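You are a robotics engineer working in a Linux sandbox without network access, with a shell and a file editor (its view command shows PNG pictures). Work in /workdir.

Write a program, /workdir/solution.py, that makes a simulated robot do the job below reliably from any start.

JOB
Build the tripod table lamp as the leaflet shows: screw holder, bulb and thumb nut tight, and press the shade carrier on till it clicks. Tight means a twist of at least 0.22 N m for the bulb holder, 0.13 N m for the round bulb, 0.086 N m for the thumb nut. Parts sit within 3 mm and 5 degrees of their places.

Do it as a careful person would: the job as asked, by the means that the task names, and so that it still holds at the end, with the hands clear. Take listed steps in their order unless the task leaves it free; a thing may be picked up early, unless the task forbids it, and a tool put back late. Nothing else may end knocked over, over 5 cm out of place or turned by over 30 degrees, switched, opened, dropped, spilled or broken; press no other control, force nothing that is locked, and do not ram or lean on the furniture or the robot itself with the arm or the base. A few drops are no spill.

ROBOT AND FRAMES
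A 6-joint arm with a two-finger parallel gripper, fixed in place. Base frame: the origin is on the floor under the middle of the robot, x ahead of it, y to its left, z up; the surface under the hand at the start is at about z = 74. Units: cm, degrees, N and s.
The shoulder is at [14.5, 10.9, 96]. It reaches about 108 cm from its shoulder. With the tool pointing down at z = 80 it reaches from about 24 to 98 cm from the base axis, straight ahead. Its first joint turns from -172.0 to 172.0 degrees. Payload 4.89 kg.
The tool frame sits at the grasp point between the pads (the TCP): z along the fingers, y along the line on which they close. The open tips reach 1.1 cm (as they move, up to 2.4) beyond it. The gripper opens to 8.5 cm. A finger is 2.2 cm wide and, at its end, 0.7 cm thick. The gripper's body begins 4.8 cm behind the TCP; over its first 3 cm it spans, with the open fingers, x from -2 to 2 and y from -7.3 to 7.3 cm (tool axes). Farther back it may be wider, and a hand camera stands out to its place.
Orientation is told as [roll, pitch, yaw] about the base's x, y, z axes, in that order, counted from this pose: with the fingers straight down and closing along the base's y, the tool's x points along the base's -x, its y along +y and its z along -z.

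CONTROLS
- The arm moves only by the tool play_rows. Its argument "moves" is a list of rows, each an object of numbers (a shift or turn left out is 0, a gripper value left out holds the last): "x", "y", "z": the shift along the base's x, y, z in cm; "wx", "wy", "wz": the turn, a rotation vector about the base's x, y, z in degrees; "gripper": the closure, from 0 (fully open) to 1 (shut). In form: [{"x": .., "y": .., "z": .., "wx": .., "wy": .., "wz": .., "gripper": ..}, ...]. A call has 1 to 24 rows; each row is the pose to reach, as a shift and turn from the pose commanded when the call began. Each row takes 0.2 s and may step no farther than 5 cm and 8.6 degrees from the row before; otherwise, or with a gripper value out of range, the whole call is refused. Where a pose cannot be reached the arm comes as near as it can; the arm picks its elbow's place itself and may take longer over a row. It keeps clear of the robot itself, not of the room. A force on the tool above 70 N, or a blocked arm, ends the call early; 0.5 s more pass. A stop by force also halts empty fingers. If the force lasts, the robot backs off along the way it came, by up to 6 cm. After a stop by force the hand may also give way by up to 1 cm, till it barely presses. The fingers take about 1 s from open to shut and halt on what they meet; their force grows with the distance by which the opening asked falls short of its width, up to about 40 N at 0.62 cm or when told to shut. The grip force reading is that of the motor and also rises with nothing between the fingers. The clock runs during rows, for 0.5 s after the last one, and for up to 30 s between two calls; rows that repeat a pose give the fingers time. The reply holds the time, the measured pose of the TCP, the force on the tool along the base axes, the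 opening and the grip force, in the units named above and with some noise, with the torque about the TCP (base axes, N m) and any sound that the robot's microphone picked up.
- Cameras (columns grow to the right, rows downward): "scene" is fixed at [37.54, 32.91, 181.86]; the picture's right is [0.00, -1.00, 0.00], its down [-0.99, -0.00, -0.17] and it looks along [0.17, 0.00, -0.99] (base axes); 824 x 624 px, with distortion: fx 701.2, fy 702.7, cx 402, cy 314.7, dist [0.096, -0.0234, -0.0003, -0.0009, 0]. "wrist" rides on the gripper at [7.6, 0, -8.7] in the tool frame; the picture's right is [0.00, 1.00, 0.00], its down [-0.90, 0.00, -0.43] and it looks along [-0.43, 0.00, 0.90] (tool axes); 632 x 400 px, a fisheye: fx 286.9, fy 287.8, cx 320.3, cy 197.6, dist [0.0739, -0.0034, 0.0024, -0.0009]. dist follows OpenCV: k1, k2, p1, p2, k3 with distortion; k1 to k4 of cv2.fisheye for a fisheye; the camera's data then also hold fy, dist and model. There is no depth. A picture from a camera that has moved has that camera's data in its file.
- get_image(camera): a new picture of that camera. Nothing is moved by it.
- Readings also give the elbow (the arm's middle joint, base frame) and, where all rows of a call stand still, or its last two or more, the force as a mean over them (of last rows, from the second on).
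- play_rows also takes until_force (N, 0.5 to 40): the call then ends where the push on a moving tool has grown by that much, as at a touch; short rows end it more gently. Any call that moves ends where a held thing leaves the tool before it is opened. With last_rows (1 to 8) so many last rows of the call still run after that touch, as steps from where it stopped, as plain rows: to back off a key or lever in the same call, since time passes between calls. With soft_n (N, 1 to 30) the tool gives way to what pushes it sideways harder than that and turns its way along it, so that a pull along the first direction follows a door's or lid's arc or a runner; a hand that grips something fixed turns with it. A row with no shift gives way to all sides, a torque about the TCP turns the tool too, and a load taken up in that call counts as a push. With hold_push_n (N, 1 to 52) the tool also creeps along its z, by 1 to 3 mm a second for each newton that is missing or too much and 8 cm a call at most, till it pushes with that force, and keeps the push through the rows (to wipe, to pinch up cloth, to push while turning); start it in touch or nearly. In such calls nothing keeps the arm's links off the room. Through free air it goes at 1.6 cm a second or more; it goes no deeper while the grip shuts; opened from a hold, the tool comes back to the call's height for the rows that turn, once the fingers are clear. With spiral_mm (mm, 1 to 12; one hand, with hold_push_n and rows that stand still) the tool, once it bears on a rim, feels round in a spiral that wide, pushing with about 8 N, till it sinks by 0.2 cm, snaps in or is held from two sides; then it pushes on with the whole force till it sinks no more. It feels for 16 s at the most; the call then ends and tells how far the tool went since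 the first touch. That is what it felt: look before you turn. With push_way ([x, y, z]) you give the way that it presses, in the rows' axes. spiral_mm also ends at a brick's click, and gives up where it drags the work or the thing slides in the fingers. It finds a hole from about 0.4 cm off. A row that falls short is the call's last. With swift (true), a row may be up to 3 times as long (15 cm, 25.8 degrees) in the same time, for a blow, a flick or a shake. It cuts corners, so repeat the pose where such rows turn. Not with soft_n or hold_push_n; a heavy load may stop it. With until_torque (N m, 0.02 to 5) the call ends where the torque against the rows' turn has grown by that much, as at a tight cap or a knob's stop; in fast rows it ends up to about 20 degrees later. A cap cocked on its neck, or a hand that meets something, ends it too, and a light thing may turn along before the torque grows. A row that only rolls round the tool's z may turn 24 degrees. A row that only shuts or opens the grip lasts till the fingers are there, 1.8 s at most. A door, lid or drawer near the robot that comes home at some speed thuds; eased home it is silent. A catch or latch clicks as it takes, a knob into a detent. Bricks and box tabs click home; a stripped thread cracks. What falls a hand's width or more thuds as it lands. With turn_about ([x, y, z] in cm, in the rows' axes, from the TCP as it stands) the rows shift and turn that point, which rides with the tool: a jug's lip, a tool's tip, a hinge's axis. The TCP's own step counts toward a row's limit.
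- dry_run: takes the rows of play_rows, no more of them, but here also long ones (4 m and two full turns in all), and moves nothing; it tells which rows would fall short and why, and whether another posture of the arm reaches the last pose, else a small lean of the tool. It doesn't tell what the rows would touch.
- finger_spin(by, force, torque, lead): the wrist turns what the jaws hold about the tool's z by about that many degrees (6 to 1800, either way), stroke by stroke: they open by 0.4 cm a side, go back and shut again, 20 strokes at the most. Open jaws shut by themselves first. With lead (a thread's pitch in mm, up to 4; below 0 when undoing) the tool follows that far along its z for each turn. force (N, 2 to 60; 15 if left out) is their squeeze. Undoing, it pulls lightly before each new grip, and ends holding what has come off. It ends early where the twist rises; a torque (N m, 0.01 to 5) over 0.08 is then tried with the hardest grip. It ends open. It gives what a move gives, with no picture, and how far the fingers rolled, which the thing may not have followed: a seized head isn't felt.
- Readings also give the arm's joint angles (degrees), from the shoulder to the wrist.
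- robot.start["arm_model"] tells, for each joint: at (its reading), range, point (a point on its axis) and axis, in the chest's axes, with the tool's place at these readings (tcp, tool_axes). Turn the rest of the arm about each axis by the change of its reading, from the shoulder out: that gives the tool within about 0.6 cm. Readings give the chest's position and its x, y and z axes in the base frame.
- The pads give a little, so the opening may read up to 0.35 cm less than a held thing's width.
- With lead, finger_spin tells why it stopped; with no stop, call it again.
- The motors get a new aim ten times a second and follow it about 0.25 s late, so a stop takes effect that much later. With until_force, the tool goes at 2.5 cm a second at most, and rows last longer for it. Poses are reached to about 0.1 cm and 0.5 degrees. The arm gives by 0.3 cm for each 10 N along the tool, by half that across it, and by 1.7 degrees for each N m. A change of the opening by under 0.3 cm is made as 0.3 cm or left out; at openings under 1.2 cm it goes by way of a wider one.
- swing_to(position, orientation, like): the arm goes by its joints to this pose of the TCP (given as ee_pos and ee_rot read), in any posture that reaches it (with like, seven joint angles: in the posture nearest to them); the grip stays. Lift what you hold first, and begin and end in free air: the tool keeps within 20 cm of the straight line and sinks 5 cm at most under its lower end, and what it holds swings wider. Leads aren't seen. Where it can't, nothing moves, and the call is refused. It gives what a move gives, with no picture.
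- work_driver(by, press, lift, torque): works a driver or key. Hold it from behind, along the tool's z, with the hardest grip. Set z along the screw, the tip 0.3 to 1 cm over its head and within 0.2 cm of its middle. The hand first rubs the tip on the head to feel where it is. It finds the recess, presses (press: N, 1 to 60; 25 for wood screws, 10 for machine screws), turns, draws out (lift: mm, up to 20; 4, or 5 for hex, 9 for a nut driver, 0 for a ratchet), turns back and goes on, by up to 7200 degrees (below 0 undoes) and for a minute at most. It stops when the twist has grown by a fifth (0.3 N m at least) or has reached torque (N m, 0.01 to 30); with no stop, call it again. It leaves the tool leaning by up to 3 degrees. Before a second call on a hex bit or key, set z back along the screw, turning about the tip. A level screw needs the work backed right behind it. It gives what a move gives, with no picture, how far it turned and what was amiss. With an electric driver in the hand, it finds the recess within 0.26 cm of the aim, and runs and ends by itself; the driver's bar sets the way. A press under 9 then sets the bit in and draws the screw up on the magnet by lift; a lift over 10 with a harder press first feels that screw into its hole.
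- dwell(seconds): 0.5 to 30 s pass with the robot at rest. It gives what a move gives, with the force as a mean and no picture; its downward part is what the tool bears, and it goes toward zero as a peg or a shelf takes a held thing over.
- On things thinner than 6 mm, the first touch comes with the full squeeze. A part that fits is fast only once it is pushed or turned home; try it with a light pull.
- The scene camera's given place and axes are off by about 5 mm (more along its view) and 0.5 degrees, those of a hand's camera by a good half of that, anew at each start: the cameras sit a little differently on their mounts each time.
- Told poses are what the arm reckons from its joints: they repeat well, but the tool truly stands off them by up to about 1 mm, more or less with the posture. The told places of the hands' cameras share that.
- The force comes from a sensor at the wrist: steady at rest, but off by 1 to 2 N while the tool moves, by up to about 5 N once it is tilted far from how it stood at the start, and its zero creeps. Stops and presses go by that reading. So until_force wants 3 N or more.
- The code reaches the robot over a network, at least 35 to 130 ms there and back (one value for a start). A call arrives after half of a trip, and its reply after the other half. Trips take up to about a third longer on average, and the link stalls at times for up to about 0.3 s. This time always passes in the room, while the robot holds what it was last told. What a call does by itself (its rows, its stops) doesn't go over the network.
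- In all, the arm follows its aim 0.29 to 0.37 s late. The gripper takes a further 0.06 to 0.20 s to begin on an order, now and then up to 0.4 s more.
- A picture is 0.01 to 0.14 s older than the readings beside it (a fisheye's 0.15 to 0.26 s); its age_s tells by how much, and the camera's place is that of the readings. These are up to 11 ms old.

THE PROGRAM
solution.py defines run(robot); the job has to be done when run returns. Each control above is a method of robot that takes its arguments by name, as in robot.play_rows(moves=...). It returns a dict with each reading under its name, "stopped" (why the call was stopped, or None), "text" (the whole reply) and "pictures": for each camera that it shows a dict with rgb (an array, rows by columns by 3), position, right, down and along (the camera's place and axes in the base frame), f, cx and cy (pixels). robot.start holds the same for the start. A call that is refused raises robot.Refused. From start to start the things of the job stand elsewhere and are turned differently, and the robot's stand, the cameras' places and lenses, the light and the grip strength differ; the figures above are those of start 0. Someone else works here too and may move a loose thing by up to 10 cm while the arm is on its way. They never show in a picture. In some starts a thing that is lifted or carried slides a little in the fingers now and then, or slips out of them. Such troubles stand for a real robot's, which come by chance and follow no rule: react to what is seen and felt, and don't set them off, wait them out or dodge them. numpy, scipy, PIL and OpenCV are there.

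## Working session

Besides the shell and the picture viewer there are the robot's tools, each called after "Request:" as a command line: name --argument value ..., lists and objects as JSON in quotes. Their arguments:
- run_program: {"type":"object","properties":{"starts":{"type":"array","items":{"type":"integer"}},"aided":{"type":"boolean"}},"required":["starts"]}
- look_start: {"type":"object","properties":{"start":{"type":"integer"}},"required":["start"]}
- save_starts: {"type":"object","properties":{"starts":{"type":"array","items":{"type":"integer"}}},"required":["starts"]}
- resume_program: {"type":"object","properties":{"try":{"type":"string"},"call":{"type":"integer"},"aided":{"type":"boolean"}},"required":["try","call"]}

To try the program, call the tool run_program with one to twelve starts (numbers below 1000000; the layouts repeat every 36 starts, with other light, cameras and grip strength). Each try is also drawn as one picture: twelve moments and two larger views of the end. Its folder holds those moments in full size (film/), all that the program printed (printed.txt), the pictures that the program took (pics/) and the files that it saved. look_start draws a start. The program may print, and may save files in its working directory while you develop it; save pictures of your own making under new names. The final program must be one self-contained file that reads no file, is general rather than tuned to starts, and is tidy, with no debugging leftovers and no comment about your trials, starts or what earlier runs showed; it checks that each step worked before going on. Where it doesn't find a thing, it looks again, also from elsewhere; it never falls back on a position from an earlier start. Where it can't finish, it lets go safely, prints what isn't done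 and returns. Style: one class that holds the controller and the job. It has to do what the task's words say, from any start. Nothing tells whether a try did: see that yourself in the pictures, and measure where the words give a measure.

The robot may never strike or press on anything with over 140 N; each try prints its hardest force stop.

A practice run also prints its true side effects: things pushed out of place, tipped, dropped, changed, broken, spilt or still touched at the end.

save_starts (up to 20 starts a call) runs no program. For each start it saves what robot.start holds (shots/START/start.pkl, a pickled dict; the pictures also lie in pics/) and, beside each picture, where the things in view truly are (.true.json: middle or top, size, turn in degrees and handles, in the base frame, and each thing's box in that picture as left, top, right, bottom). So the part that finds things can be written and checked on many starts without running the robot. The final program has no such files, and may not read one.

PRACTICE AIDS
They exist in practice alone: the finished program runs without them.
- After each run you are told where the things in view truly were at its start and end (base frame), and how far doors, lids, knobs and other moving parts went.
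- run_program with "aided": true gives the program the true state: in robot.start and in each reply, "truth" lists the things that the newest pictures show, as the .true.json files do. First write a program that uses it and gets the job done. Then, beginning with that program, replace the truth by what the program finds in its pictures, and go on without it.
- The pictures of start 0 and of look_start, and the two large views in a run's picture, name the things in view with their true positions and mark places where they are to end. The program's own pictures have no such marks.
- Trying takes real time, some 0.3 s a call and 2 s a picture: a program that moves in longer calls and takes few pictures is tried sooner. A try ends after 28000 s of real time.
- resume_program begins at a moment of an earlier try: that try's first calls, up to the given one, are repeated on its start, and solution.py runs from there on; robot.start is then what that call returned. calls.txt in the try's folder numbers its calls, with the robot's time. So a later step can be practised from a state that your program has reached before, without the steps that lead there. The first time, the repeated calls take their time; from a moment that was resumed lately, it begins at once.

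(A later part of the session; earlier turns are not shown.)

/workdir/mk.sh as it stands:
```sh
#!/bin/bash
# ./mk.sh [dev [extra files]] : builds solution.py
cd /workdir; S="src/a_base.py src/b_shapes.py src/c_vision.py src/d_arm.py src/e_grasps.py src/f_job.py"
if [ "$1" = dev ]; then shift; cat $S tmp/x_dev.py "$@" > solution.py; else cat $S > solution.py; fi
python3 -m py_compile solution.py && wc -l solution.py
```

```bash
cd /workdir && sed -n 300,660p src/f_job.py
```

```text
    def calibrate(self, views):
        """Corrects the camera's mount from close views of the foot, and returns those."""
        foot = self.one("foot")
        close = self.close_views(foot["pose"][:3, 3] + 4 * Z, (22, 26, 30, 35), (
            (-100, 15, 0), (-60, 30, -35), (0, 25, 0), (0, -8, 0), (60, 30, 35), (100, 15, 0), (155, 50, 0)))
        change = adjust([foot], close + best_views(foot, views, 6), *resting_slack(foot, level=0.06),
                        (0.6, 0.4, 0.3, 0.2, 0.15, 0.12), self.things, MOUNT_SLACK)
        shares = [agreement(foot, view, self.things) for view in close]
        if len(close) < 3 or any(share < SEEN and count > 30 for share, count in shares):
            raise RuntimeError("the foot isn't where it was seen")
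        self.mount, self.calibrated = self.mount @ change, True
        for view in views + close:
            aim(view, self.mount)
        return close

    def find_parts(self, views):
        """Checks the known parts against new views and searches for those that are missing."""
        loose = [thing for thing in self.others(self.held, *self.built) if thing["kind"] != "foot"]
        slices = functools.lru_cache(maxsize=None)(lambda: colour_slices(views, self.level))
        for foot in self.all("foot"):
            if not self.refit(foot, best_views(foot, views, 5)):
                found = detect("foot", 1, views, slices(), self.level, [])
                if not found:
                    raise RuntimeError("the foot wasn't found again")
                self.put(foot, frame(foot["pose"][:3, :3], found[0]["pose"][:3, 3]))
                self.find_turn(foot, best_views(foot, views, 4), 0.4)
        gone = [thing for thing in loose if thing.get("lost") or not self.refit(thing, best_views(thing, views, 5))]
        self.things = self.others(*gone)
        for kind, count in KIT.items():
            missing = count - sum(thing is not self.doubted for thing in self.all(kind))
            found = detect(kind, missing, views, slices(), self.level, self.others(self.held)) if missing else []
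            if kind not in self.fallen:
                self.things, missing, found = self.things + found, missing - len(found), []
            if missing:
                self.chart(views, found)
                self.search(found + suspects(kind, views, slices(), self.level, self.others(self.held) + found), missing, views)
            if len(self.all(kind)) > count:
                self.things = self.others(self.doubted)
                self.built = [thing for thing in self.built if thing is not self.doubted]
        self.doubted = None

    def search(self, guesses, missing, views):
        """Looks from close by at the places where missing parts may lie, any way up."""
        for guess in guesses:
            if missing:
                self.things.append(guess)
                try:
                    close = self.close_views(centre(guess), (21, 25, 30), ((-90, 10, 0), (0, 5, 0), (90, 10, 0), (150, 45, 0)))
                finally:
                    self.things.pop()
                merit, thing = identify(guess, close + best_views(guess, views, max(4 - len(close), 0)),
                                        self.others(self.held), self.level)
                if merit > FOUND:
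                    self.things.append(thing)
                    missing -= 1

    def lose(self, thing, trouble):
        """Gives up the step; a loose part will be searched for anew."""
        if thing["kind"] != "foot" and not self.is_built(thing):
            thing["lost"] = True
            self.fallen.add(thing["kind"])
        raise RuntimeError(f"the {thing['kind']} {trouble}")

    def group(self, thing):
        """A thing and what moves with it: the foot carries all that is built."""
        return [thing] + self.built * (thing["kind"] == "foot")

    def put(self, thing, pose):
        """Notes a thing's new pose."""
        change = pose @ inverse(thing["pose"])
        for member in self.group(thing):
            member["pose"] = change @ member["pose"]
        thing["pose"] = pose

    def refit(self, thing, views, freedom=None, least=SEEN):
        """Measures anew where a thing is; False if the views don't show it there."""
        start, group = thing["pose"], self.group(thing)
        if not freedom and thing["kind"] == "foot":
            freedom = start, (0.4, 0.4, 0.08, 0, 0, 10 * (len(self.built) < KIT["leg"]))
        adjust(group, views, *(freedom or resting_slack(thing, 0.5)), (0.5, 0.35, 0.25, 0.15, 0.12), self.things)
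        if any(score(members, views, self.things) > least for members in ([thing], group)):
            return True
        self.put(thing, start)
        return False

    def find_turn(self, thing, views, shift):
        """Measures anew a thing with three legs or spokes that may have turned by any angle."""
        start, trials = thing["pose"], []
        for yaw in range(-56, 60, 8):
            self.put(thing, start @ frame(turn(Z, yaw)))
            if self.refit(thing, views, (thing["pose"], (shift, shift, 0.08, 0, 0, 8))):
                trials.append((score(self.group(thing), views, self.things) - abs(yaw) / 3000, thing["pose"]))
        self.put(thing, max(trials, key=lambda trial: trial[0], default=(0, start))[1])
        return bool(trials)

    def pads(self):
        """The frame between the pads about which a held part can pivot."""
        return self.tool @ frame(pos=Z * (finger_reach(self.gap) - 0.8))

    def measure_hold(self, view):
        """Measures how the held part sits in the fingers, also if it has slid there."""
        thing, others, pads = self.held, self.others(self.held), self.pads()
        lean, trials = 1.0 if thing["kind"] in ("leg", "bulb", "carrier") else 0.15, []
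        for x, z, tilt in [(0, 0, 0), *itertools.product((0, -0.5, 0.5), (0, 0.5), (0, -8, 8))]:
            trial = part(thing["kind"], pads @ twist((x, 0, z, 0, tilt, 0)) @ inverse(pads) @ thing["pose"])
            slack = (0.4, 0.05, 0.3, 0.5, 6, 0.5) if trials else (0.1, 0.05, 0.04, lean / 2, lean, 0.4)
            adjust([trial], [view], pads, slack, (0.35, 0.25, 0.15, 0.12), others)
            trials.append((agreement(trial, view, others)[0] + 0.1 * (not trials), trial["pose"]))
            if trials[0][0] > 0.75:
                break
        merit, pose = max(trials, key=lambda trial: trial[0])
        if merit > SEEN:
            thing["pose"], self.hold["pose"] = pose, inverse(pose) @ self.tool

    def measure_tip(self, view, rise):
        """Measures the hold once more, now that a touch has shown the part's lower end to be higher by `rise`."""
        thing = self.held
        sight = tip(thing) - view["pose"][:3, 3]
        beyond = rise - np.clip(rise, -0.06, 0.06)
        thing["pose"] = shifted(thing["pose"], sight * [1, 1, 0] * beyond / sight[2] + rise * Z)
        lean = 1.0 if thing["kind"] == "bulb" else 0.15
        adjust([thing], [view], frame(turn(Z, bearing(self.tool[:3, 1]) - 90), tip(thing)),
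               (0.08, 0.06, 0.02, lean / 2, 3 * lean, lean), (0.25, 0.15, 0.12), self.others(thing))
        self.hold["pose"] = inverse(thing["pose"]) @ self.tool

    # ------------------------------------------------------------ handling

    def approach(self, thing, hold):
        """Looks at a part from close by and brings the open fingers round it."""
        if abs(self.gap - hold["opening"]) > 0.3:
            self.set_gap(hold["opening"])
        self.go(backed(thing["pose"] @ hold["pose"], 6))
        if not self.refit(self.one("foot") if self.is_built(thing) else thing, [self.look()]):
            self.lose(thing, "isn't where it was")
        tool = thing["pose"] @ hold["pose"]
        if self.pick_room(thing, hold, self.others(*self.group(thing)), -0.05) < 0.1:
            raise RuntimeError(f"the {thing['kind']} doesn't lie as it seemed")
        self.line(backed(tool, 3))
        if not self.line(tool, 0.4, until_force=6):
            self.barred.append(tool)
            self.line(backed(tool, 6))
            self.lose(thing, "couldn't be reached, as the fingers met something")
        self.settle(tool)

    def grip(self, thing, width):
        """Shuts the fingers, gently on the bulb, and checks that the part is between them."""
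        self.set_gap(width - 0.55 if thing["kind"] == "bulb" else 0)
        if not -0.4 < self.gap - width < 0.3:
            self.let_go(width + 1.3)
            self.lose(thing, "isn't between the fingers")

    def pick(self, thing, hold, lift=4.0):
        self.approach(thing, hold)
        self.grip(thing, hold["width"])
        offset = (inverse(self.tool) @ thing["pose"] @ hold["pose"])[:3, 3] * [1, 0, 1]
        empty = self.gap - 0.25 if thing["kind"] == "bulb" else self.gap / 2
        self.held, self.hold = thing, dict(hold, pose=hold["pose"] @ frame(pos=-offset), empty=empty, rest=thing["pose"])
        self.line(shifted(self.tool, lift * Z), 1.0)

    def let_go(self, gap, back=6.0):
        self.held = None
        self.set_gap(gap)
        self.line(backed(self.tool, back), 1.0)

    def set_down(self, goal):
        """Puts the held part on the table."""
        thing = self.held
        self.go(shifted(goal @ self.hold["pose"], 4 * Z))
        self.measure_hold(self.look())
        tool = goal @ self.hold["pose"]
        self.line(shifted(tool, 2 * Z), 1.0)
        self.feel(tool[:3, 3] - self.tool[:3, 3] - 0.4 * Z)
        self.let_go(self.hold["width"] + 1.2)
        thing["pose"], thing["askew"] = goal, False
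        if not self.refit(thing, [self.look()]):
            self.lose(thing, "didn't stay where it was put")

    def put_back(self):
        """Returns what the hand holds to where it was taken from."""
        if self.held:
            self.set_down(self.hold["rest"])

    def spots(self, start, radius, things, reach=(40, 78)):
        """Places on the table with so much free room round them, nearest to `start` first."""
        cells = grid(1.0, self.level + 1)[::2, ::2][ndimage.distance_transform_edt(self.table)[::2, ::2] > radius]
        ranges = np.linalg.norm((cells - self.arm["base"])[:, :2], axis=1)
        cells = cells[(ranges > reach[0]) & (ranges < reach[1])].astype(float)
        for thing in things:
            cells = cells[distances_to(thing, cells) > radius + 0.5]
        return cells[np.argsort(np.linalg.norm((cells - start)[:, :2], axis=1))] * [1, 1, 0] + Z * start[2]

    def next_goals(self, thing):
        """Where a final hold has to take a part that can't be fitted as it lies, and how high over that it comes."""
        if thing["kind"] == "bulb" and lies(thing):
            return [self.one("stand")["pose"] @ pose for pose in seat_poses("bulb", STAND_SEAT)], STAND_SEAT.looks[0]
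        if upset(thing):
            spot = np.r_[centre(thing)[:2], self.level]
            there = resting(thing["kind"], next_rests(thing)[0][0], bearing(self.arm["base"] - spot), spot)
            return [there["pose"] @ twin for twin in twins(thing["kind"])], 4
        return (), 0

    def places(self, thing, others, shunned):
        """A resting part at free places, the least moved first, from which it could be taken with a final hold."""
        middle, radius = centre(thing), max(part_box(thing["kind"])[1][:2 + lies(thing)])
        spots = [spot for spot in [middle, *self.spots(middle, radius + 2.5, others)[::2]]
                 if all(distances_to(other, spot) > radius + 8 for other in shunned)][:150]
        options = sorted((np.linalg.norm(spot - middle) / 12 + abs(yaw) / 90, i, yaw)
                         for i, spot in enumerate(spots) for yaw in (0, 25, -25, 55, -55, 90, -90, 135, -135, 180))
        for _, i, yaw in options:
            there = part(thing["kind"], frame(turn(Z, yaw), spots[i]) @ shifted(thing["pose"], -middle))
            if self.clearance(placed_spheres(there), others) > 1.0 and self.plan(
                    there, grasps(there, True), *self.next_goals(there), others, 0.9):
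                yield there["pose"]

    def relay(self, thing, shunned=()):
        """Moves a part to a better place; one that is upset it turns over on the way if it can. False if it can't be moved."""
        kind, others = thing["kind"], self.others(thing)
        ways = [(RESTS[kind] + UPSETS.get(kind, []), False)]
        if upset(thing):
            ways.insert(0, (next_rests(thing), True))
        for rests, turning in ways:
            holds = [hold for hold in grasps(thing, turning) if self.pick_room(thing, hold, others) > BARE]
            as_it_lies = kind in ("bulb", "carrier") and not thing.get("askew")
            places = self.places(thing if as_it_lies else settled(thing, rests, self.level), others, shunned)
            for place in itertools.islice(places, 120 if holds else 0):
                goals = [place @ twin for twin in twins(kind)] if turning else [place]
                choice = self.plan(thing, holds, goals, 4, least=BARE)
                if choice:
                    self.pick(thing, choice[0])
                    self.set_down(goals[choice[1]])
                    return True
        return False

    def clear_round(self, thing):
        """Moves away another part that keeps the hand from this one."""
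        foot = self.one("foot")
        near = sorted(self.others(thing, *self.built), key=lambda other: distances_to(other, centre(thing)))
        for count in (1, 2, 3):
            other, rest = near[count - 1], self.others(thing, *near[:count], *self.built * any(t is foot for t in near[:count]))
            if not any(self.pick_room(thing, hold, rest) > BARE for hold in grasps(thing, False)):
                continue
            if other is foot and len(self.built) <= KIT["leg"]:
                return self.move_foot(lambda pose: distances_to(thing, pose[:3, 3]) > 15, [0])
            if other["kind"] not in ("foot", "stand") and self.relay(other, [thing]):
                return
        self.lose(thing, "can't be reached")

    def make_ready(self, thing):
        """Sees to it that a part can be taken with a final hold."""
        for _ in range(6):
            if not upset(thing) and self.plan(thing, grasps(thing, True), *self.next_goals(thing)):
                break
            if not self.relay(thing):
                self.clear_round(thing)
        else:
            self.lose(thing, "can't be brought to lie right")
        if thing["kind"] == "bulb" and lies(thing):
            self.release(thing, self.insert(thing, STAND_SEAT))

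    def seat_plan(self, thing, seat, things):
        """The hold and the pose on its base for a part among these things, or None."""
        foot, base = (next((t["pose"] for t in things if t["kind"] == kind), None) for kind in ("foot", seat.base))
        if base is None:
            raise RuntimeError(f"the {seat.base} wasn't found")
        taken = [apply(inverse(self.one("foot")["pose"]), leg["pose"][:3, 3]) for leg in self.built]
        poses = seat_poses(thing["kind"], seat, bearing(foot[:3, 0]) - bearing(base[:3, 0]), taken)
        choice = self.plan(thing, grasps(thing, True), [base @ pose for pose in poses], seat.looks[0], things)
        return choice and (choice[0], poses[choice[1]])

    def insert(self, thing, seat):
        """Takes a part and sets it into or onto its base; returns its place there. The fingers still hold it."""
        choice = self.seat_plan(thing, seat, self.things)
        if not choice:
            raise RuntimeError(f"there is no room to fit the {thing['kind']}")
        base, (hold, pose) = self.one(seat.base), choice
        self.pick(thing, hold)
        if not (self.plant if thing["kind"] == "leg" else self.lower)(base, pose, seat):
            self.line(shifted(self.tool, (seat.looks[0] - seat.entry) * Z), 0.5)
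            self.put_back()
            self.lose(thing, "doesn't go on")
        return base["pose"] @ pose

    def lower(self, base, pose, seat):
        """Lowers a round part onto its base, feeling for the hole; False if it stays on the rim."""
        def over(lift, shift=0):
            return shifted(base["pose"] @ pose @ self.hold["pose"], lift * Z + shift)

        def height():
            return self.tool[2, 3] - over(0)[2, 3]

        across = unit(over(0)[:3, 1] * [1, 1, 0])
        self.go(over(seat.looks[0], seat.beside * across))
        for lift in seat.looks:
            self.line(over(lift, seat.beside * across), 0.25, until_force=5)
            self.measure_hold(self.measure_base(base))
            self.settle(over(lift, seat.beside * across))
        if seat.beside:
            self.feel((seat.entry - 1.2 - height()) * Z)
            rim = self.tool[2, 3]
            self.line(shifted(self.tool, 0.5 * Z))
            view = self.measure_base(base)
            self.measure_tip(view, over(seat.entry)[2, 3] - rim)
        for along, aside in PROBES:
            self.settle(over(height(), along * np.cross(across, Z) + aside * across))
            self.feel(-(height() + 0.7) * Z)
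            if 0.15 < height() < seat.entry - 0.15:
                self.feel(-(height() + 0.7) * Z, 9)
            if height() < min(0.45, seat.entry / 2):
                return True
            self.line(shifted(self.tool, (max(seat.entry - height(), 0) + 0.3) * Z), 0.3)
        return False

    def plant(self, foot, pose, seat):
        """Dips a tilted leg's corner into its socket, slides it to the two far walls and stands the leg up there."""
        def over(lift, *shifts):
            _, *ways = leading_corner(foot["pose"] @ pose, self.hold)
            return shifted(above("leg", foot["pose"] @ pose, self.hold, seat.entry + lift), np.dot(shifts, ways))

        def height():
            return self.tool[2, 3] - over(0, 0, 0)[2, 3]

        self.go(over(seat.looks[0], 0, seat.beside))
        self.measure_hold(self.measure_base(foot))
        self.settle(over(seat.looks[0] - 1, 0, seat.beside))
        self.feel(-seat.looks[0] * Z)
        rim, seen = height(), self.hold["pose"]
        _, ahead, outward = leading_corner(foot["pose"] @ pose, self.hold)
        slides = ((0.05 * Z, 0.9 * outward), (0.02 * Z - 0.05 * outward, 1.3 * ahead - 0.22 * Z), (0.04 * Z, 0.8 * ahead))
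        for probe in LEG_PROBES:
            self.line(shifted(self.tool, (rim + 0.4 - height()) * Z), 0.3)
            self.settle(over(rim + 0.4, *probe))
            self.feel(-1.2 * Z)
            if height() < rim - 0.1 and all(self.line(shifted(self.tool, ease)) and self.feel(way, 3) for ease, way in slides):
                self.stand_up(foot["pose"] @ pose)
                self.feel(-1.6 * Z, 8)
                if tip(self.held)[2] < foot["pose"][2, 3] + FOOT_TOP + rim - 0.8 * seat.entry:
                    return True
                self.line(shifted(self.tool, 1.8 * Z), 0.3)
                self.hold["pose"] = seen
        return False

    def stand_up(self, place):
        """Turns the leg upright about its leading corner. If the walls were felt well off where they were seen,
        the leg has pivoted between the pads by that much."""
        leg, pads = self.held, self.pads()
        corner, ahead, outward = leading_corner(place, self.hold)
        sweep = np.cross(pads[:3, 1], tip(leg) - pads[:3, 3]) * [1, 1, 0]
        off = (corner - 0.08 * ahead - leading_corner(leg["pose"], self.hold)[0]) @ unit(sweep)
        pivot = np.degrees((off - np.clip(off, -0.2, 0.2)) / np.linalg.norm(sweep))
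        leg["pose"] = pads @ frame(turn(Y, pivot)) @ inverse(pads) @ leg["pose"]
        self.hold["pose"] = inverse(leg["pose"]) @ self.tool
        shift = leading_corner(leg["pose"], self.hold)[0] - corner + 0.07 * ahead + 0.05 * outward
        self.line(shifted(place @ self.hold["pose"], shift), 0.3)

    def feel(self, way, force=4):
        """Moves the hand slowly till it bears on something, as a second touch confirms; False if it met nothing."""
        goal, idle, last = shifted(self.tool, way), np.array(self.reply["wrist_force"]), None
        while not self.line(goal, 0.08, until_force=force):
            if (idle - self.reply["wrist_force"]) @ unit(way) > 0.6 * force or last is not None and alike(last, self.tool, 0.1, 2):
                return True
```

```bash
cd /workdir && cat tmp/x_dev.py && cat tmp/res.py && ls tmp/x*.py && cat tmp/x4.py
```

```text
import pickle, time, traceback, resource
import builtins
LOG=open('log.txt','w')
def print(*a):
    builtins.print(*a,file=LOG,flush=True)
    if str(a[0]).startswith(('Trouble','Not done','The lamp','Traceback','real')): builtins.print(str(a[0])[-300:])
np.set_printoptions(precision=2,suppress=True,linewidth=170)
NAMES={'lamp foot':'foot','lamp leg':'leg','lamp hub':'hub','drum shade':'shade','bulb holder':'holder','round bulb':'bulb','shade carrier':'carrier','thumb nut':'nut','bulb stand':'stand'}
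MID={'foot':8.1,'leg':0,'hub':1,'holder':1.78,'stand':1,'bulb':3.35,'carrier':5.98,'shade':5.29,'nut':1.2}
class Spy:
    def __init__(s,robot,dev): s.r=robot; s.dev=dev; s.start=robot.start; s.Refused=robot.Refused; s.n=0
    def __getattr__(s,k):
        f=getattr(s.r,k)
        def g(**kw):
            s.n+=1; r=f(**kw)
            if k=='get_image': s.dev.pic=r['pictures']['wrist']; s.dev.truth=r.get('truth') or []
            odd={a:(b[:60] if isinstance(b,str) and 'as much as was asked' in b else b) for a,b in r.items() if not a.startswith('stopped in') and a not in('text','t','ee_pos','ee_rot','wrist_force','ft_torque','finger_gap','grip_force','joint angles','elbow',"joints allow a turn about the tool's z of",'chest position','chest axes','pictures','truth','mean force') and b}
            if odd and not (list(odd)==['stopped'] and 'until_force' in kw and 'left' not in odd['stopped']): print(f'      [{s.n}] {k} {odd} gap {r.get("finger_gap")}')
            return r
        return g
class Dev(LampBuilder):
    def __init__(s,robot):
        s.truth=[]; s.shots=[]; s.depth=0; s.t0=time.time(); super().__init__(Spy(robot,s))
    def err(s,t):
        c=[u for u in s.truth if NAMES.get(u['name'])==t['kind']]
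        if not c: return ''
        p=apply(t['pose'],[0,0,MID[t['kind']]]); u=min(c,key=lambda u:np.linalg.norm(p-u['centre']))
        return f"err {p-u['centre']} tilt {angle(t['pose'][:3,2],Z):.1f}/{u['tilt']}"+(" yaw %.1f"%wrap(bearing(t['pose'][:3,0])-u['yaw']+90,120) if t['kind']=='foot' else ' yaw %.1f'%wrap(bearing(t['pose'][:3,0])-u['yaw']+150,120) if t['kind']=='shade' else '')
    def log(s,*a): s.mute or print('  '*s.depth+f'[{s.robot.n} {s.reply["t"]:.0f}s]',*a)
    def state(s):
        idx=lambda t:[i for i,u in enumerate(s.things) if u is t][0]
        return dict(things=[dict(t) for t in s.things],built=[idx(t) for t in s.built],held=idx(s.held) if s.held else None,hold=dict(s.hold) if s.hold else None,mount=s.mount,colour=s.colour,calibrated=s.calibrated,level=s.level)
    def look(s):
        v=super().look(); p=dict(s.pic); p.update(tool=s.tool,gap=s.gap,truth=s.truth,name=str(len(s.shots)),call=s.robot.n,state=s.state()); s.shots.append(p); v['name']=p['name']; return v
    def chart(s,views,g=()):
        super().chart(views,g); s.charted=(s.field.astype(np.float16),s.table)
    def refit(s,t,views,*a,**k):
        old=t['pose']; ok=super().refit(t,views,*a,**k); g=[t]+s.built*(t['kind']=='foot')
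        s.log('refit',t['kind'],[v['name'] for v in views],'OK' if ok else 'NO','%.2f'%score(g,views,s.things),'moved',difference(old,t['pose']),s.err(t)); return ok
    def find_turn(s,f,v,k):
        old=f['pose']; s.mute=1; r=super().find_turn(f,v,k); s.mute=0; s.log('find_turn',f['kind'],r,'%.2f'%score(s.group(f),v,s.things),difference(old,f['pose']),s.err(f)); return r
    mute=0
    def measure_hold(s,view):
        old=s.hold['pose']; a=agreement(s.held,view,s.others(s.held)); super().measure_hold(view)
        s.log('hold',s.held['kind'],view['name'],'%.2f -> %.2f (%d)'%(a[0],*agreement(s.held,view,s.others(s.held))),'in tool',difference(inverse(old),inverse(s.hold['pose'])),s.err(s.held))
    def follow(s,poses,**o):
        try:
            r=super().follow(poses,**o)
            if not r and o.get('until_force') in (5,6): s.log('stop, left',difference(s.tool,poses[-1]),'F',s.reply['wrist_force'],'T',s.reply['ft_torque'],'z %.2f'%s.tool[2,3])
            return r
        except RuntimeError:
            s.log('short, left',difference(s.tool,poses[-1]),'q',s.joints,'F',s.reply['wrist_force'],'T',s.reply['ft_torque'],s.reply['stopped']); raise
    def feel(s,way,force=4):
        a=s.tool; n=s.robot.n; r=super().feel(way,force); s.log('sink %.2f of %.2f'%((s.tool[:3,3]-a[:3,3])@unit(way),np.linalg.norm(way)),r,'z %.2f'%tip(s.held or part('',s.tool))[2],'calls',s.robot.n-n,'F',s.reply['wrist_force']); return r
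    def stand_up(s,place):
        h=s.hold['pose']; c,a,b=leading_corner(place,s.hold); A=np.array([a,b,Z]); o=A@(leading_corner(s.held['pose'],s.hold)[0]-c); super().stand_up(place); s.log('stand_up corner',o,'pivot %.1f'%difference(inverse(h),inverse(s.hold['pose']))[4],'F',A@s.reply['wrist_force'])
    def measure_tip(s,view,rise):
        old=tip(s.held); a=agreement(s.held,view,s.others(s.held)); super().measure_tip(view,rise)
        s.log('tip rise %.2f'%rise,view['name'],'%.2f -> %.2f (%d)'%(a[0],*agreement(s.held,view,s.others(s.held))),'moved',tip(s.held)-old,s.err(s.held))
    def twist_felt(s,n):
        m=super().twist_felt(n); s.log('twist %.3f q6 %.0f'%(m,s.joints[5]),'F',s.reply['wrist_force']); return m
    def attempt(s,step):
        if s.skip: s.skip-=1; return True
        s.stepno+=1
        pickle.dump(dict(s.state(),charted=getattr(s,'charted',None),stepno=s.stepno-1),open('ck_%d.pkl'%s.robot.n,'wb')); return super().attempt(step)
    skip=stepno=0
    def restore(s,f):
        S=pickle.load(open(f,'rb')); s.things=S['things']; s.built=[s.things[i] for i in S['built']]; s.held=None if S['held'] is None else s.things[S['held']]
        for k in ('hold','mount','colour','calibrated','level','charted'): setattr(s,k,S[k])
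        s.field,s.table=S['charted'][0].astype(float),S['charted'][1]; s.skip=s.stepno=S['stepno']; s.surveys=1
    def centre_on(s,t,place):
        a=s.tool; super().centre_on(t,place); s.log('centre',difference(a,s.tool))
    def pick(s,t,hold,lift=4.0):
        s.log('pick',t['kind'],t['pose'][:3,3].round(),'cost %.2f'%hold['cost'],'q',arm_joints(s.arm,t['pose']@hold['pose']).round()); super().pick(t,hold,lift); s.log('held gap',s.gap,'F',s.reply['wrist_force'])
    def report(s):
        for t in s.things: print('    ',t['kind'],centre(t),s.err(t))
        print('     mount',difference(frame(),s.mount))
    def save(s):
        pickle.dump(s.shots,open('shots.pkl','wb')); pickle.dump(dict(s.state(),charted=getattr(s,'charted',None),arm=s.arm,tool=s.tool,joints=s.joints,gap=s.gap),open('state.pkl','wb'))
def traced(name):
    def f(s,*a,**k):
        s.log(name,*[x['kind'] if isinstance(x,dict) and 'kind' in x else x for x in a if isinstance(x,(str,float)) or isinstance(x,dict) and 'kind' in x]); s.depth+=1
        try:
            r=getattr(LampBuilder,name)(s,*a,**k)
            if name=='survey': s.report()
            return r
        finally: s.depth-=1
    setattr(Dev,name,f)
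for n in 'survey calibrate relay fit_leg choose_site fit screw tighten line_up press carry_foot set_down withdraw insert straighten clear_round search'.split(): traced(n)
def run(robot):
    d=Dev(robot)
    try: MAIN(d)
    except Exception: print(traceback.format_exc())
    finally: d.save(); print('real %.0f s cpu %.0f s mem %d MB'%(time.time()-d.t0,time.process_time(),resource.getrusage(0).ru_maxrss/1024))
def MAIN(d): d.build()
# summary of a batch: picks, troubles, hard values
import sys,re,glob
for d in sorted(glob.glob(f'runs/{sys.argv[1]}_start*'),key=lambda d:int(d.split('start')[1])):
    L=open(d+'/log.txt').read().split('\n'); out=[]; n=0
    for l in L:
        if '] sink' in l: n+=1
        m=re.search(r'\] (pick|straighten|survey|screw|withdraw|set_down|search) ?(\w*)',l)
        if m:
            if n>(6 if out and out[-1].startswith('leg') else 2): out[-1]+='*%d'%n
            n=0
            if m[1]=='pick': out.append(m[2][:3])
            elif m[1] in('survey','set_down','search'): out.append({'survey':'S','set_down':'v','search':'?'}[m[1]])
        if l.startswith('Trouble'): out.append('<'+l[9:-1]+'>')
        if l.startswith(('Not done','The lamp','Traceback')): out.append(l[:20])
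    print(d.split('start')[1],' '.join(out))
tmp/x1.py
tmp/x1_bulb.py
tmp/x1_carrier.py
tmp/x1_hub.py
tmp/x1_nut.py
tmp/x1_shade.py
tmp/x1_survey.py
tmp/x2.py
tmp/x3.py
tmp/x4.py
tmp/x5.py
tmp/x_ctl.py
tmp/x_dev.py
def MAIN(d):
    d.restore('/workdir/runs/037_start10/ck_97.pkl')
    try: d.fit_leg(2)
    except RuntimeError as e: print('Trouble',e)
    d.look()
```

```bash
cd /workdir && cat src/a_base.py src/b_shapes.py
```

```text
import functools
import itertools
from types import SimpleNamespace

import cv2
import numpy as np
from scipy import ndimage
from scipy.sparse import csgraph
from scipy.spatial import KDTree
from scipy.spatial.distance import cdist
from scipy.spatial.transform import Rotation

X, Y, Z = np.eye(3)
TOOL_DOWN = np.diag([-1.0, 1.0, -1.0])


def remembered(function):
    """Keeps a function's results for arguments that are numbers or arrays."""
    results = {}

    def wrapper(*arguments):
        key = tuple((np.round(argument, 3) + 0.0).tobytes() for argument in arguments)
        if key not in results:
            results[key] = function(*arguments)
        return results[key]
    return wrapper


# ---------------------------------------------------------------- geometry

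def unit(v):
    v = np.asarray(v, float)
    return v / np.maximum(np.linalg.norm(v, axis=-1, keepdims=True), 1e-12)


def turn(axis, degrees):
    """Rotation matrix about an axis."""
    return cv2.Rodrigues(unit(axis) * np.radians(degrees))[0]


def frame(rot=np.eye(3), pos=(0, 0, 0)):
    """4 x 4 pose from a rotation matrix and a position."""
    pose = np.eye(4)
    pose[:3, :3], pose[:3, 3] = rot, pos
    return pose


def inverse(pose):
    return np.linalg.inv(pose)


def apply(pose, points):
    return np.asarray(points, float) @ pose[:3, :3].T + pose[:3, 3]


def shifted(pose, by):
    return frame(pose[:3, :3], pose[:3, 3] + by)


def twist(six):
    """Pose from a shift in cm and a rotation vector in degrees."""
    return frame(cv2.Rodrigues(np.radians(np.asarray(six[3:], float)))[0], six[:3])


def difference(start, end):
    """Shift and rotation vector, along the base axes, that lead from one pose to another."""
    rot = Rotation.from_matrix(end[:3, :3] @ start[:3, :3].T)
    return np.r_[end[:3, 3] - start[:3, 3], rot.as_rotvec(degrees=True)]


def alike(a, b, distance, degrees):
    way = difference(a, b)
    return np.linalg.norm(way[:3]) < distance and np.linalg.norm(way[3:]) < degrees


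def moved(pose, six):
    return frame(twist(six)[:3, :3] @ pose[:3, :3], pose[:3, 3] + six[:3])


def heading(degrees):
    return np.array([np.cos(np.radians(degrees)), np.sin(np.radians(degrees)), 0.0])


def bearing(v):
    return np.degrees(np.arctan2(v[1], v[0]))


def angle(a, b):
    return np.degrees(np.arccos(np.clip(unit(a) @ unit(b), -1, 1)))


def wrap(degrees, period=360.0):
    return (degrees + period / 2) % period - period / 2


def spaced(a, b, step):
    """Evenly spaced points on a segment, its ends left out."""
    a, b = np.asarray(a, float), np.asarray(b, float)
    n = max(1, int(round(np.linalg.norm(b - a) / step)))
    return a + np.outer((np.arange(n) + 0.5) / n, b - a)


# ---------------------------------------------------------------- the parts
# A shape is a list of pieces (kind, surface, data). Round parts stand on their origin, z up.
# A surface weighs the two picture channels, lightness and warmth, in which its outline shows.

WOOD, BRASS, WHITE, BLUE = (0.2, 0.8), (0.3, 0.8), (1.3, 0.4), (0.4, 0.8)
CLOTH, HOLE, STEEL = (1.0, 1.6), (1.0, 0.0), None

SOCKET_RADIUS, SOCKET_FLOOR, FOOT_TOP, ROD_TOP = 5.4, 1.0, 2.4, 16.2
LEG_HALF, LEG_OFFSET, LEG_KINK, LEG_WIDTH, LEG_THICK = 6.6, 1.98, 4.91, 0.65, 0.7
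GLOBE_HEIGHT, GLOBE_RADIUS, STAND_FLOOR = 4.75, 1.95, 0.4
SADDLE_TOP, STUD_TOP, BOSS_BOTTOM, BOSS_TOP = 9.71, 11.95, 9.14, 10.58


def lathe(surface, *outline):
    """A round piece; its outline (radius, height) runs anticlockwise."""
    return "lathe", surface, np.array(outline, float)


def tube(surface, inner, outer, low, high):
    return lathe(surface, (inner, low), (outer, low), (outer, high), (inner, high))


def disc(surface, radius, height, low_bevel, high_bevel):
    return lathe(surface, (0, 0), (radius - low_bevel, 0), (radius, low_bevel), (radius, height - high_bevel),
                 (radius - high_bevel, height), (0, height))


def wire(surface, a, b, radius):
    return "wire", surface, np.array([[*a, radius], [*b, radius]], float)


def round_hole(radius, height):
    return "mark", HOLE, np.array([heading(a) * radius + Z * height for a in range(0, 360, 20)])


def socket_hole(degrees):
    corners = [(SOCKET_RADIUS + 0.66 * i, 0.76 * j, FOOT_TOP) for i, j in ((1, 1), (-1, 1), (-1, -1), (1, -1))]
    return "mark", HOLE, np.array(corners) @ turn(Z, degrees).T


def leg_piece():
    half = np.array([(LEG_OFFSET - LEG_WIDTH, -LEG_KINK), (LEG_OFFSET - LEG_WIDTH, -LEG_HALF),
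                     (LEG_OFFSET + LEG_WIDTH, -LEG_HALF), (LEG_OFFSET + LEG_WIDTH, -LEG_KINK)])
    return "prism", WOOD, np.vstack([half, -half])


def globe_outline():
    arc = np.radians(np.arange(-25, 90, 11.5))
    return [*zip(GLOBE_RADIUS * np.cos(arc), GLOBE_HEIGHT + GLOBE_RADIUS * np.sin(arc)),
            (0, GLOBE_HEIGHT + GLOBE_RADIUS)]


SHAPES = {
    "foot": [disc(WOOD, 7.51, FOOT_TOP, 0.13, 0.2), tube(STEEL, 0, 0.68, FOOT_TOP, 14.2), tube(STEEL, 0, 0.49, 14.2, ROD_TOP),
             socket_hole(0), socket_hole(120), socket_hole(240)],
    "leg": [leg_piece()],
    "hub": [disc(WOOD, 2.85, 2.0, 0.1, 0.19), round_hole(0.51, 2.0)],
    "holder": [lathe(WHITE, (0, 0), (2.77, 0), (2.8, 0.4), (2.22, 0.4), (2.22, 2.88), (2.13, 2.88), (2.13, 3.58), (0, 3.58)),
               round_hole(0.75, 3.5), round_hole(0.45, 0)],
    "stand": [tube(BLUE, 0, 2.4, 0, 2.0), round_hole(0.8, 2.0)],
    "bulb": [lathe(WHITE, (0, 1.48), (1.05, 1.48), (1.21, 2.7), (1.51, 3.46), *globe_outline()), tube(STEEL, 0, 0.55, 0, 1.48)],
    "carrier": [tube(BRASS, 2.33, 2.68, 0, 1.17), tube(BRASS, 0, 1.07, 8.95, SADDLE_TOP),
                tube(BRASS, 0, 0.26, SADDLE_TOP, STUD_TOP),
                *(wire(BRASS, (2.64 * s, 0, 1.17), (2.64 * s, 0, 7.9), 0.19) for s in (1, -1)),
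                *(wire(BRASS, (2.64 * s, 0, 7.9), (s, 0, 9.27), 0.19) for s in (1, -1))],
    "shade": [tube(BRASS, 0, 1.18, BOSS_BOTTOM, BOSS_TOP), round_hole(0.31, BOSS_TOP), tube(CLOTH, 8.54, 8.85, 0, 10.03),
              *(wire(BRASS, heading(a) * 1.3 + Z * 9.5, heading(a) * 8.3 + Z * 9.5, 0.17) for a in (0, 120, 240))],
    "nut": [lathe(BRASS, (0, 0), (0.9, 0), (0.92, 0.25), (1.3, 0.42), (1.3, 1.73), (1.13, 1.97), (0.53, 2.3), (0, 2.4)),
            round_hole(0.29, 0)],
}

# How a part can rest on the table: its pose there, and the turn after which it looks the same.
UPRIGHT = frame()
RESTS = {
    "foot": [(UPRIGHT, 0)],
    "leg": [(frame(turn(X, 90 * s), Z * 0.73), 180) for s in (1, -1)],
    "hub": [(UPRIGHT, 0)],
    "holder": [(UPRIGHT, 0)],
    "stand": [(UPRIGHT, 0)],
    "bulb": [(frame(turn(Y, 73.5), Z * 0.53), 360)],
    "carrier": [*((frame(turn(Y, 101) @ turn(Z, 90 + roll), Z * 2.9), 360) for roll in (14, -14)),
                (frame(turn(Y, 90), Z * 2.75), 360), (UPRIGHT, 180)],
    "shade": [(UPRIGHT, 120)],
    "nut": [(UPRIGHT, 0)],
}

# How else it may lie after a fall: on its side, then on its head.
UPSETS = {
    "leg": [(frame(turn(Y, -71), Z * 0.89), 360)],
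    "hub": [(frame(turn(Y, 90), Z * 2.85), 360), (frame(turn(Y, 180), Z * 2.0), 0)],
    "holder": [(frame(turn(Y, 102), Z * 2.82), 360), (frame(turn(Y, 180), Z * 3.58), 0)],
    "shade": [(frame(turn(Y, 90), Z * 8.85), 360)],
    "nut": [(frame(turn(Y, 90), Z * 1.3), 360), (frame(turn(Y, 141), Z * 2.23), 360), (frame(turn(Y, 180), Z * 2.4), 0)],
}


def polygon_distance(corners, points):
    """Signed distance of points in a plane from a polygon."""
    edge = np.roll(corners, -1, 0) - corners
    u, v = points[:, :1] - corners[:, 0], points[:, 1:] - corners[:, 1]
    t = np.clip((u * edge[:, 0] + v * edge[:, 1]) / (edge ** 2).sum(1), 0, 1)
    nearest = np.sqrt(((u - t * edge[:, 0]) ** 2 + (v - t * edge[:, 1]) ** 2).min(1))
    crossed = ((v >= 0) != (v >= edge[:, 1])) & ((u * edge[:, 1] < v * edge[:, 0]) == (edge[:, 1] > 0))
    return np.where(crossed.sum(1) % 2, -nearest, nearest)


def shape_distance(shape, points):
    """Signed distance of points, given in the shape's own frame."""
    nearest = np.full(len(points), np.inf)
    for kind, _, data in shape:
        if kind == "lathe":
            d = polygon_distance(data, np.c_[np.hypot(points[:, 0], points[:, 1]), points[:, 2]])
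        elif kind == "prism":
            a, b = polygon_distance(data, points[:, ::2]), abs(points[:, 1]) - LEG_THICK
            d = np.hypot(np.maximum(a, 0), np.maximum(b, 0)) + np.minimum(np.maximum(a, b), 0)
        elif kind == "wire":
            p, run = points - data[0, :3], data[1, :3] - data[0, :3]
            d = np.linalg.norm(p - np.outer(np.clip(p @ run / (run @ run), 0, 1), run), axis=1) - data[0, 3]
        else:
            continue
        nearest = np.minimum(nearest, d)
    return nearest


@functools.lru_cache(maxsize=None)
def part_box(kind):
    """Middle and half size of the box round a part."""
    corners = []
    for piece, _, data in SHAPES[kind]:
        for side in (1, -1):
            if piece == "lathe":
                corners += [(side * r, side * r, z) for r, z in data]
            elif piece == "prism":
                corners += [(x, side * LEG_THICK, z) for x, z in data]
            elif piece == "wire":
                corners += [end[:3] + side * end[3] for end in data]
    low, high = np.min(corners, 0), np.max(corners, 0)
    return (high + low) / 2, (high - low) / 2 + 0.15


@functools.lru_cache(maxsize=None)
def part_spheres(kind):
    """Spheres that cover a part, in its own frame."""
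    middle, half = part_box(kind)
    step = max(0.7, np.median(half) / 6)
    axes = [m + step * np.arange(-(h // step) - 1, h // step + 1.5) for m, h in zip(middle, half)]
    cells = np.stack(np.meshgrid(*axes), -1).reshape(-1, 3)
    outside = np.maximum(shape_distance(SHAPES[kind], cells), 0)
    return np.c_[cells, 0.65 * step - 0.7 * outside][outside < 0.45 * step]


def part(kind, pose):
    return dict(kind=kind, pose=pose)


def lies(thing):
    return thing["pose"][2, 2] < 0.9


def upset(thing):
    """Whether a round part has to be turned over before it can be fitted."""
    return thing["kind"] in ("hub", "holder", "shade", "nut") and thing["pose"][2, 2] < 0.7


def next_rests(thing):
    """The rests of an upset part that are a quarter turn nearer to upright."""
    return UPSETS[thing["kind"]][:1] if thing["pose"][2, 2] < -0.7 else RESTS[thing["kind"]]


def twins(kind):
    """Turns after which a part rests as before."""
    axis, step = {"leg": (Y, 180), "carrier": (Z, 180)}.get(kind, (Z, 20))
    return [frame(turn(axis, degrees)) for degrees in range(0, 360, step)]


def resting(kind, rest, yaw, spot):
    """A part in one of its rests, turned by `yaw`, with its middle over a spot on the table."""
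    return part(kind, frame(turn(Z, yaw), spot) @ shifted(rest, -centre(part(kind, rest)) * [1, 1, 0]))


def settled(thing, rests, level):
    """A part as it lies when tipped, the shortest way, into one of these rests."""
    kind, pose = thing["kind"], thing["pose"]
    rest = max((rest @ twin for rest, _ in rests for twin in twins(kind)), key=lambda rest: rest[2, :3] @ pose[2, :3])
    spin = pose[:3, :3] @ rest[:3, :3].T
    return resting(kind, rest, bearing([spin[0, 0] + spin[1, 1], spin[1, 0] - spin[0, 1]]), [*centre(thing)[:2], level])


def centre(thing):
    return apply(thing["pose"], part_box(thing["kind"])[0])


def tip(thing):
    """The middle of an upright part's lower end."""
    end = np.sign(thing["pose"][2, 2]) * np.array([LEG_OFFSET, 0, -LEG_HALF])
    return apply(thing["pose"], end * (thing["kind"] == "leg"))


def placed_spheres(thing):
    spheres = part_spheres(thing["kind"])
    return np.c_[apply(thing["pose"], spheres[:, :3]), spheres[:, 3]]


def part_distance(thing, points, within):
    """Distance of points from a part; beyond `within` it is only a lower bound."""
    middle, half = part_box(thing["kind"])
    local = apply(inverse(thing["pose"]), points)
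    d = np.linalg.norm(np.maximum(abs(local - middle) - half, 0), axis=1)
    near = d <= within
    if near.any():
        d[near] = shape_distance(SHAPES[thing["kind"]], local[near])
    return d


def lathe_contour(outline, eye, step):
    """Points and tangents of a round piece's silhouette."""
    radius, towards = max(np.hypot(*eye[:2]), 1e-6), np.arctan2(eye[1], eye[0])
    edges = unit(np.roll(outline, -1, 0) - outline)
    normals = edges[:, ::-1] * [1, -1]
    for i, (corner, normal, before) in enumerate(zip(outline, normals, np.roll(normals, 1, 0))):
        if normal[0] > 0.05:
            r, z = spaced(corner, outline[(i + 1) % len(outline)], step).T
            cosine = (r - normal[1] * (eye[2] - z) / normal[0]) / radius
            r, z, cosine = (v[abs(cosine) < 0.97] for v in (r, z, cosine))
            for around in (towards + np.arccos(cosine), towards - np.arccos(cosine)):
                out = np.c_[np.cos(around), np.sin(around), 0 * around]
                points = out * r[:, None] + Z * z[:, None]
                yield points, np.cross(out * normal[0] + Z * normal[1], points - eye)
        if corner[0] > 0.2 and before[0] * normal[1] > before[1] * normal[0]:
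            around = np.linspace(0, 2 * np.pi, max(12, int(6.3 * corner[0] / step)), endpoint=False)
            sight = np.c_[radius * np.cos(around - towards) - corner[0], np.full(len(around), eye[2] - corner[1])]
            around = around[(sight @ normal) * (sight @ before) < 0]
            yield (np.c_[corner[0] * np.cos(around), corner[0] * np.sin(around), np.full(len(around), corner[1])],
                   np.c_[-np.sin(around), np.cos(around), 0 * around])


def piece_contour(kind, data, eye, step):
    """Points and tangents of the lines that a piece shows to an eye."""
    if kind == "lathe":
        yield from lathe_contour(data, eye, step)
    elif kind == "wire":
        run = data[1, :3] - data[0, :3]
        points = spaced(data[0, :3], data[1, :3], 1.5 * step)
        for side in (1, -1):
            yield points + side * data[0, 3] * unit(np.cross(run, points - eye)), points * 0 + run
    else:
        corners = data if kind == "mark" else np.insert(data, 1, 0, axis=1)
        for a, b in zip(corners, np.roll(corners, -1, 0)):
            trim = unit(b - a) * min(0.15, 0.2 * np.linalg.norm(b - a))
            points = spaced(a + trim, b - trim, step)
            if kind == "mark":
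                yield points, points * 0 + b - a
                continue
            for side in (1, -1):
                if (side * eye[1] > LEG_THICK) != ((eye - a) @ np.cross(Y, b - a) > 0):
                    yield points + side * LEG_THICK * Y, points * 0 + b - a


def contour(thing, eye):
    """Points, tangents and channel weights of a part's outline, in its own frame."""
    step = max(0.15, np.linalg.norm(eye - centre(thing)) / 130)
    eye = apply(inverse(thing["pose"]), eye)
    rows = np.vstack([np.c_[points, unit(tangents), np.tile(surface, (len(points), 1))]
                      for kind, surface, data in SHAPES[thing["kind"]] if surface
                      for points, tangents in piece_contour(kind, data, eye, step)])
    return rows[:, :3], rows[:, 3:6], rows[:, 6:]
```

```bash
cd /workdir && cat src/e_grasps.py; ./mk.sh dev
```

```text
# ---------------------------------------------------------------- grasps and seats

# Round parts: width between the pads, and how low on the part the finger tips go.
ROUND_GRIPS = {"foot": (0.98, 14.6), "hub": (5.7, 0.35), "holder": (4.46, 1.2), "bulb": (3.85, GLOBE_HEIGHT - 1.2),
               "shade": (2.36, 9.82), "nut": (2.66, 0.55)}

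# The width and the height at which they are taken when they lie on the side, and when they stand on the head.
UPSET_GRIPS = {"hub": ((5.7, 1.0), (5.7, 1.0)), "holder": ((4.46, 2.1), (5.6, 0.2)), "nut": ((2.66, 1.15), (2.66, 1.0))}


def seat_on(base, height, entry, looks, beside=0.0, travel=0.0):
    """How a part goes onto its base: its height there when set down, how far it enters, the heights above
    that at which to look, how far beside the hole to feel for the rim, and its way when screwed or pressed."""
    return SimpleNamespace(base=base, height=height, entry=entry, looks=looks, beside=beside, travel=travel)


SEATS = {"leg": seat_on("foot", SOCKET_FLOOR + LEG_HALF, 1.4, (3.0,), 1.2),
         "hub": seat_on("foot", 13.0, 2.0, (5.0,)),
         "holder": seat_on("hub", 2.4, 0.8, (3.0,), 0.9, 0.4),
         "bulb": seat_on("holder", 2.85, 0.7, (2.8,), 1.25, 0.8),
         "carrier": seat_on("holder", 1.3, 2.05, (9.0, 3.2), travel=0.9),
         "shade": seat_on("carrier", SADDLE_TOP - BOSS_BOTTOM, 2.0, (13.0, 4.0)),
         "nut": seat_on("shade", BOSS_TOP + 0.53, 0.27, (2.4,), 0.7, 0.53)}
STAND_SEAT = seat_on("stand", STAND_FLOOR, 1.6, (3.5,), 1.35)
SEAT_YAWS = {"carrier": range(30, 360, 60), "shade": range(60, 360, 120)}

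# Shifts in cm along and across the hand camera's line of sight by which a part feels for its hole, in turn.
PROBES = sorted(((0.11 * i, 0.11 * j) for i in range(-3, 4) for j in range(-2, 3) if np.hypot(i, 1.5 * j) < 3.4),
                key=lambda step: np.hypot(step[0], 1.5 * step[1]))
LEG_PROBES = ((-0.45, -0.3), (-1.05, -0.3), (0.15, -0.3), (-0.6, -0.7))
LEG_TILT = 21

# Screwed parts: the thread's pitch in mm, the twist in N m to which they are tightened, and how far in cm
# the hand bears down meanwhile, so that what lies beneath doesn't turn along.
THREADS = {"holder": (1.5, 0.33, 0.5), "bulb": (2.6, 0.2, 0.25), "nut": (0.85, 0.15, 0.45)}


def grasp(rot, tips, width, cost=0.0):
    """A hold on a part: the tool's pose in the part's frame, with the finger tips' middle at `tips`."""
    return dict(pose=frame(rot, tips - rot[:, 2] * finger_reach(width)), width=width, opening=width + 1.3, cost=cost)


def tool_axes(z, y):
    return np.column_stack([np.cross(y, z), y, z])


def round_grasps(kind, tilts):
    width, low = ROUND_GRIPS[kind]
    for tilt, azimuth in itertools.product(tilts, range(0, 360, 20)):
        rot = leaning(azimuth, tilt)
        inset = 1.1 - min(abs(tilt) / 40, 0.5)
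        corner = Z * low - np.sign(tilt or 1) * inset * heading(azimuth)
        yield grasp(rot, corner - np.sign(tilt or 1) * 1.1 * rot[:, 0], width, abs(tilt) / 40)


def upset_grasps(thing, turning):
    """Holds across a round part that lies on its side or head; those for turning it over lean half the way."""
    up, kind = thing["pose"][2, :3], thing["kind"]
    on_head = up[2] < -0.7
    width, height = UPSET_GRIPS[kind][int(on_head)]
    tilts = ((135, 128, 142) if on_head else (45, 52, 59, 38)) if turning else range(45, 181, 15)
    for tilt, azimuth, flip, past in itertools.product(tilts, range(0, 360, 20), (0, 180), (0.8, 0.45, 0.15)):
        rot = leaning(azimuth, tilt, flip)
        if rot[:, 2] @ up < -0.55 and abs(rot[:, 1] @ up) < 0.2:
            yield grasp(rot, Z * height + past * rot[:, 2], width, 1.8 - past + rot[:, 2] @ up + 3 * abs(rot[:, 1] @ up))


def leg_grasps(leg, final):
    """Holds on a lying leg's slanted middle; the final ones lean so that it can be stood up."""
    middle = unit([LEG_OFFSET, 0, -LEG_KINK])
    up = max((side * face for face in (Y, np.cross(middle, Y)) for side in (1, -1)), key=lambda face: leg["pose"][2, :3] @ face)
    width = 2 * (LEG_WIDTH if up[1] else LEG_THICK)
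    choices = [(50, 1.0, 0, 0), (56, 1.5, 0, 0.15), (60, 2.0, 0, 0.3)]
    if not final:
        choices = [(slope, offset + np.sign(slope - 90), 0, abs(slope - 90) / 40 + abs(offset) / 6)
                   for slope in (89, 75, 60, 45, 105, 120, 135) for offset in (0, 2, -2, 3.6, -3.6)]
        choices += [(slope, 0, roll, 2.5) for slope in (89, 70, 110) for roll in (16, -16)]
    for end, (slope, offset, roll, cost) in itertools.product((1, -1), choices):
        along = end * middle
        z = np.cos(np.radians(slope)) * along - np.sin(np.radians(slope)) * up
        rot = tool_axes(z, np.cross(up, along))
        rot = turn(along, roll) @ (rot if rot[:, 0] @ along > 0 else tool_axes(z, -rot[:, 1]))
        depth = 0.5 - abs(roll) / 30
        hold = grasp(rot, along * offset - depth * up + np.sign(90 - slope) * 1.1 * rot[:, 0], width, cost)
        yield hold
        if not final:
            yield dict(hold, opening=width + 0.7, cost=cost + 0.8)


def lying_bulb_grasps(bulb, final):
    """Holds on the globe; the final ones lean towards the cap, so that the bulb can be stood up."""
    up = bulb["pose"][2, :3]
    across = unit(np.cross(up, Z))
    pitches = (28, 18, 38) if final else range(-50, 51, 10)
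    for pitch, yaw, roll, flip in itertools.product(pitches, (0, 15, -15), (0,) if final else (0, 12, -12, 22, -22), (1, -1)):
        y = turn(up, yaw) @ across
        spin = turn(np.cross(y, up), roll)
        rot = spin @ tool_axes(turn(y, pitch) @ -up, flip * y)
        past = 1.1 - abs(roll) / 35 - max(abs(pitch) - 30, 0) / 80
        cost = abs(pitch - 28 * final) / 50 + abs(yaw) / 40 + abs(roll) / 20 + 0.3 * final * (rot[2, 0] > 0)
        yield grasp(rot, Z * GLOBE_HEIGHT + past * rot[:, 2], ROUND_GRIPS["bulb"][0], cost)


def carrier_grasps(carrier, final):
    """Holds across both wires, or across the ring where the wires lie one above the other."""
    up = carrier["pose"][2, :3]
    roll = np.degrees(np.arcsin(np.clip(up[0], -1, 1))) * np.sign(up[1])
    if not lies(carrier):
        holds = [(X, 6.0, 1.0, 5.66, 0)]
    elif abs(roll) > 32:
        holds = [(unit(np.cross(up, Z)), 0.9, 1.0, 5.36, 0)]
    else:
        holds = [(heading(-share * roll), height, past + abs(share * roll) / 35, 5.28 * heading(share * roll)[0] + 0.38,
                  share + 1.1 - past)
                 for share, height in ((0, 4.5), (0, 3.5), (0.25, 3.3), (0.5, 3.3), (0.65, 2.6)) for past in (1.1, 0.85, 0.6)]
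    slopes = (75, 65, 85, 55, 45) if final else range(45, 150, 10)
    for (y, height, past, width, cost), slope, side, flip in itertools.product(holds, slopes, (1, -1), (1, -1)):
        rot = tool_axes(turn(side * y, slope) @ -Z, flip * y)
        awkward = abs(slope - (75 if final else 100)) / 60 + 0.4 * final * (rot[2, 0] > 0)
        if rot[:, 2] @ up < -0.1:
            yield grasp(rot, Z * height + past * rot[:, 2], width, cost + awkward)


def grasps(thing, final):
    """Holds by which a part can be fitted (final), or just carried to a better place."""
    kind = thing["kind"]
    if kind == "leg":
        return list(leg_grasps(thing, final))
    if kind == "carrier":
        return list(carrier_grasps(thing, final))
    if kind == "bulb" and lies(thing):
        return list(lying_bulb_grasps(thing, final))
    if kind in UPSET_GRIPS and upset(thing):
        return list(upset_grasps(thing, final))
    if not final:
        return list(round_grasps(kind, (0, 12, 24, 34, -24, -36, -48)))
    return list(round_grasps(kind, {"shade": (0, 8, 16, 24), "hub": (0, 10, 20)}.get(kind, (0,))))


def seat_poses(kind, seat, foot_yaw=0, taken=()):
    """Poses that a part may take on its base, in the base's frame, in which the foot is turned by `foot_yaw`."""
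    if kind != "leg":
        return [frame(turn(Z, foot_yaw + yaw), Z * seat.height) for yaw in SEAT_YAWS.get(kind, range(0, 360, 20))]
    upright = [frame(turn(Z, a), heading(a) * (SOCKET_RADIUS - LEG_OFFSET) + Z * seat.height) for a in (0, 120, 240)]
    return [pose @ frame(turn(Y, flip)) for pose in upright for flip in (0, 180)
            if all(np.linalg.norm(pose[:3, 3] - spot) > 2 for spot in taken)]


def leading_corner(pose, hold):
    """The corner of an upright leg's lower end that is farthest from the hand and the rod, and the two ways to it."""
    ahead, outward = pose[:3, 1] * (1 if hold["pose"][1, 2] > -0.3 else -1), pose[:3, 0] * np.sign(pose[2, 2])
    return tip(part("leg", pose)) + LEG_THICK * ahead + LEG_WIDTH * outward, ahead, outward


def above(kind, place, hold, lift):
    """Tool pose that holds a part over its place; an upright leg is tilted over its leading corner."""
    tool = place @ hold["pose"]
    if kind == "leg" and abs(place[2, 2]) > 0.9:
        corner, ahead, outward = leading_corner(place, hold)
        tool = frame(turn(np.cross(Z, ahead + outward), LEG_TILT), corner) @ shifted(tool, -corner)
    return shifted(tool, lift * Z)


def standing_leg_grasps(leg):
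    """Holds from above on the two faces of a leg that stands in its socket."""
    upright = turn(Y, 90 - 90 * np.sign(leg["pose"][2, 2]))
    return [dict(grasp(upright @ leaning(azimuth, 0), upright @ [-0.8, 0, 2.9], 2 * LEG_THICK), opening=3.8) for azimuth in (0, 180)]


2196 solution.py
```

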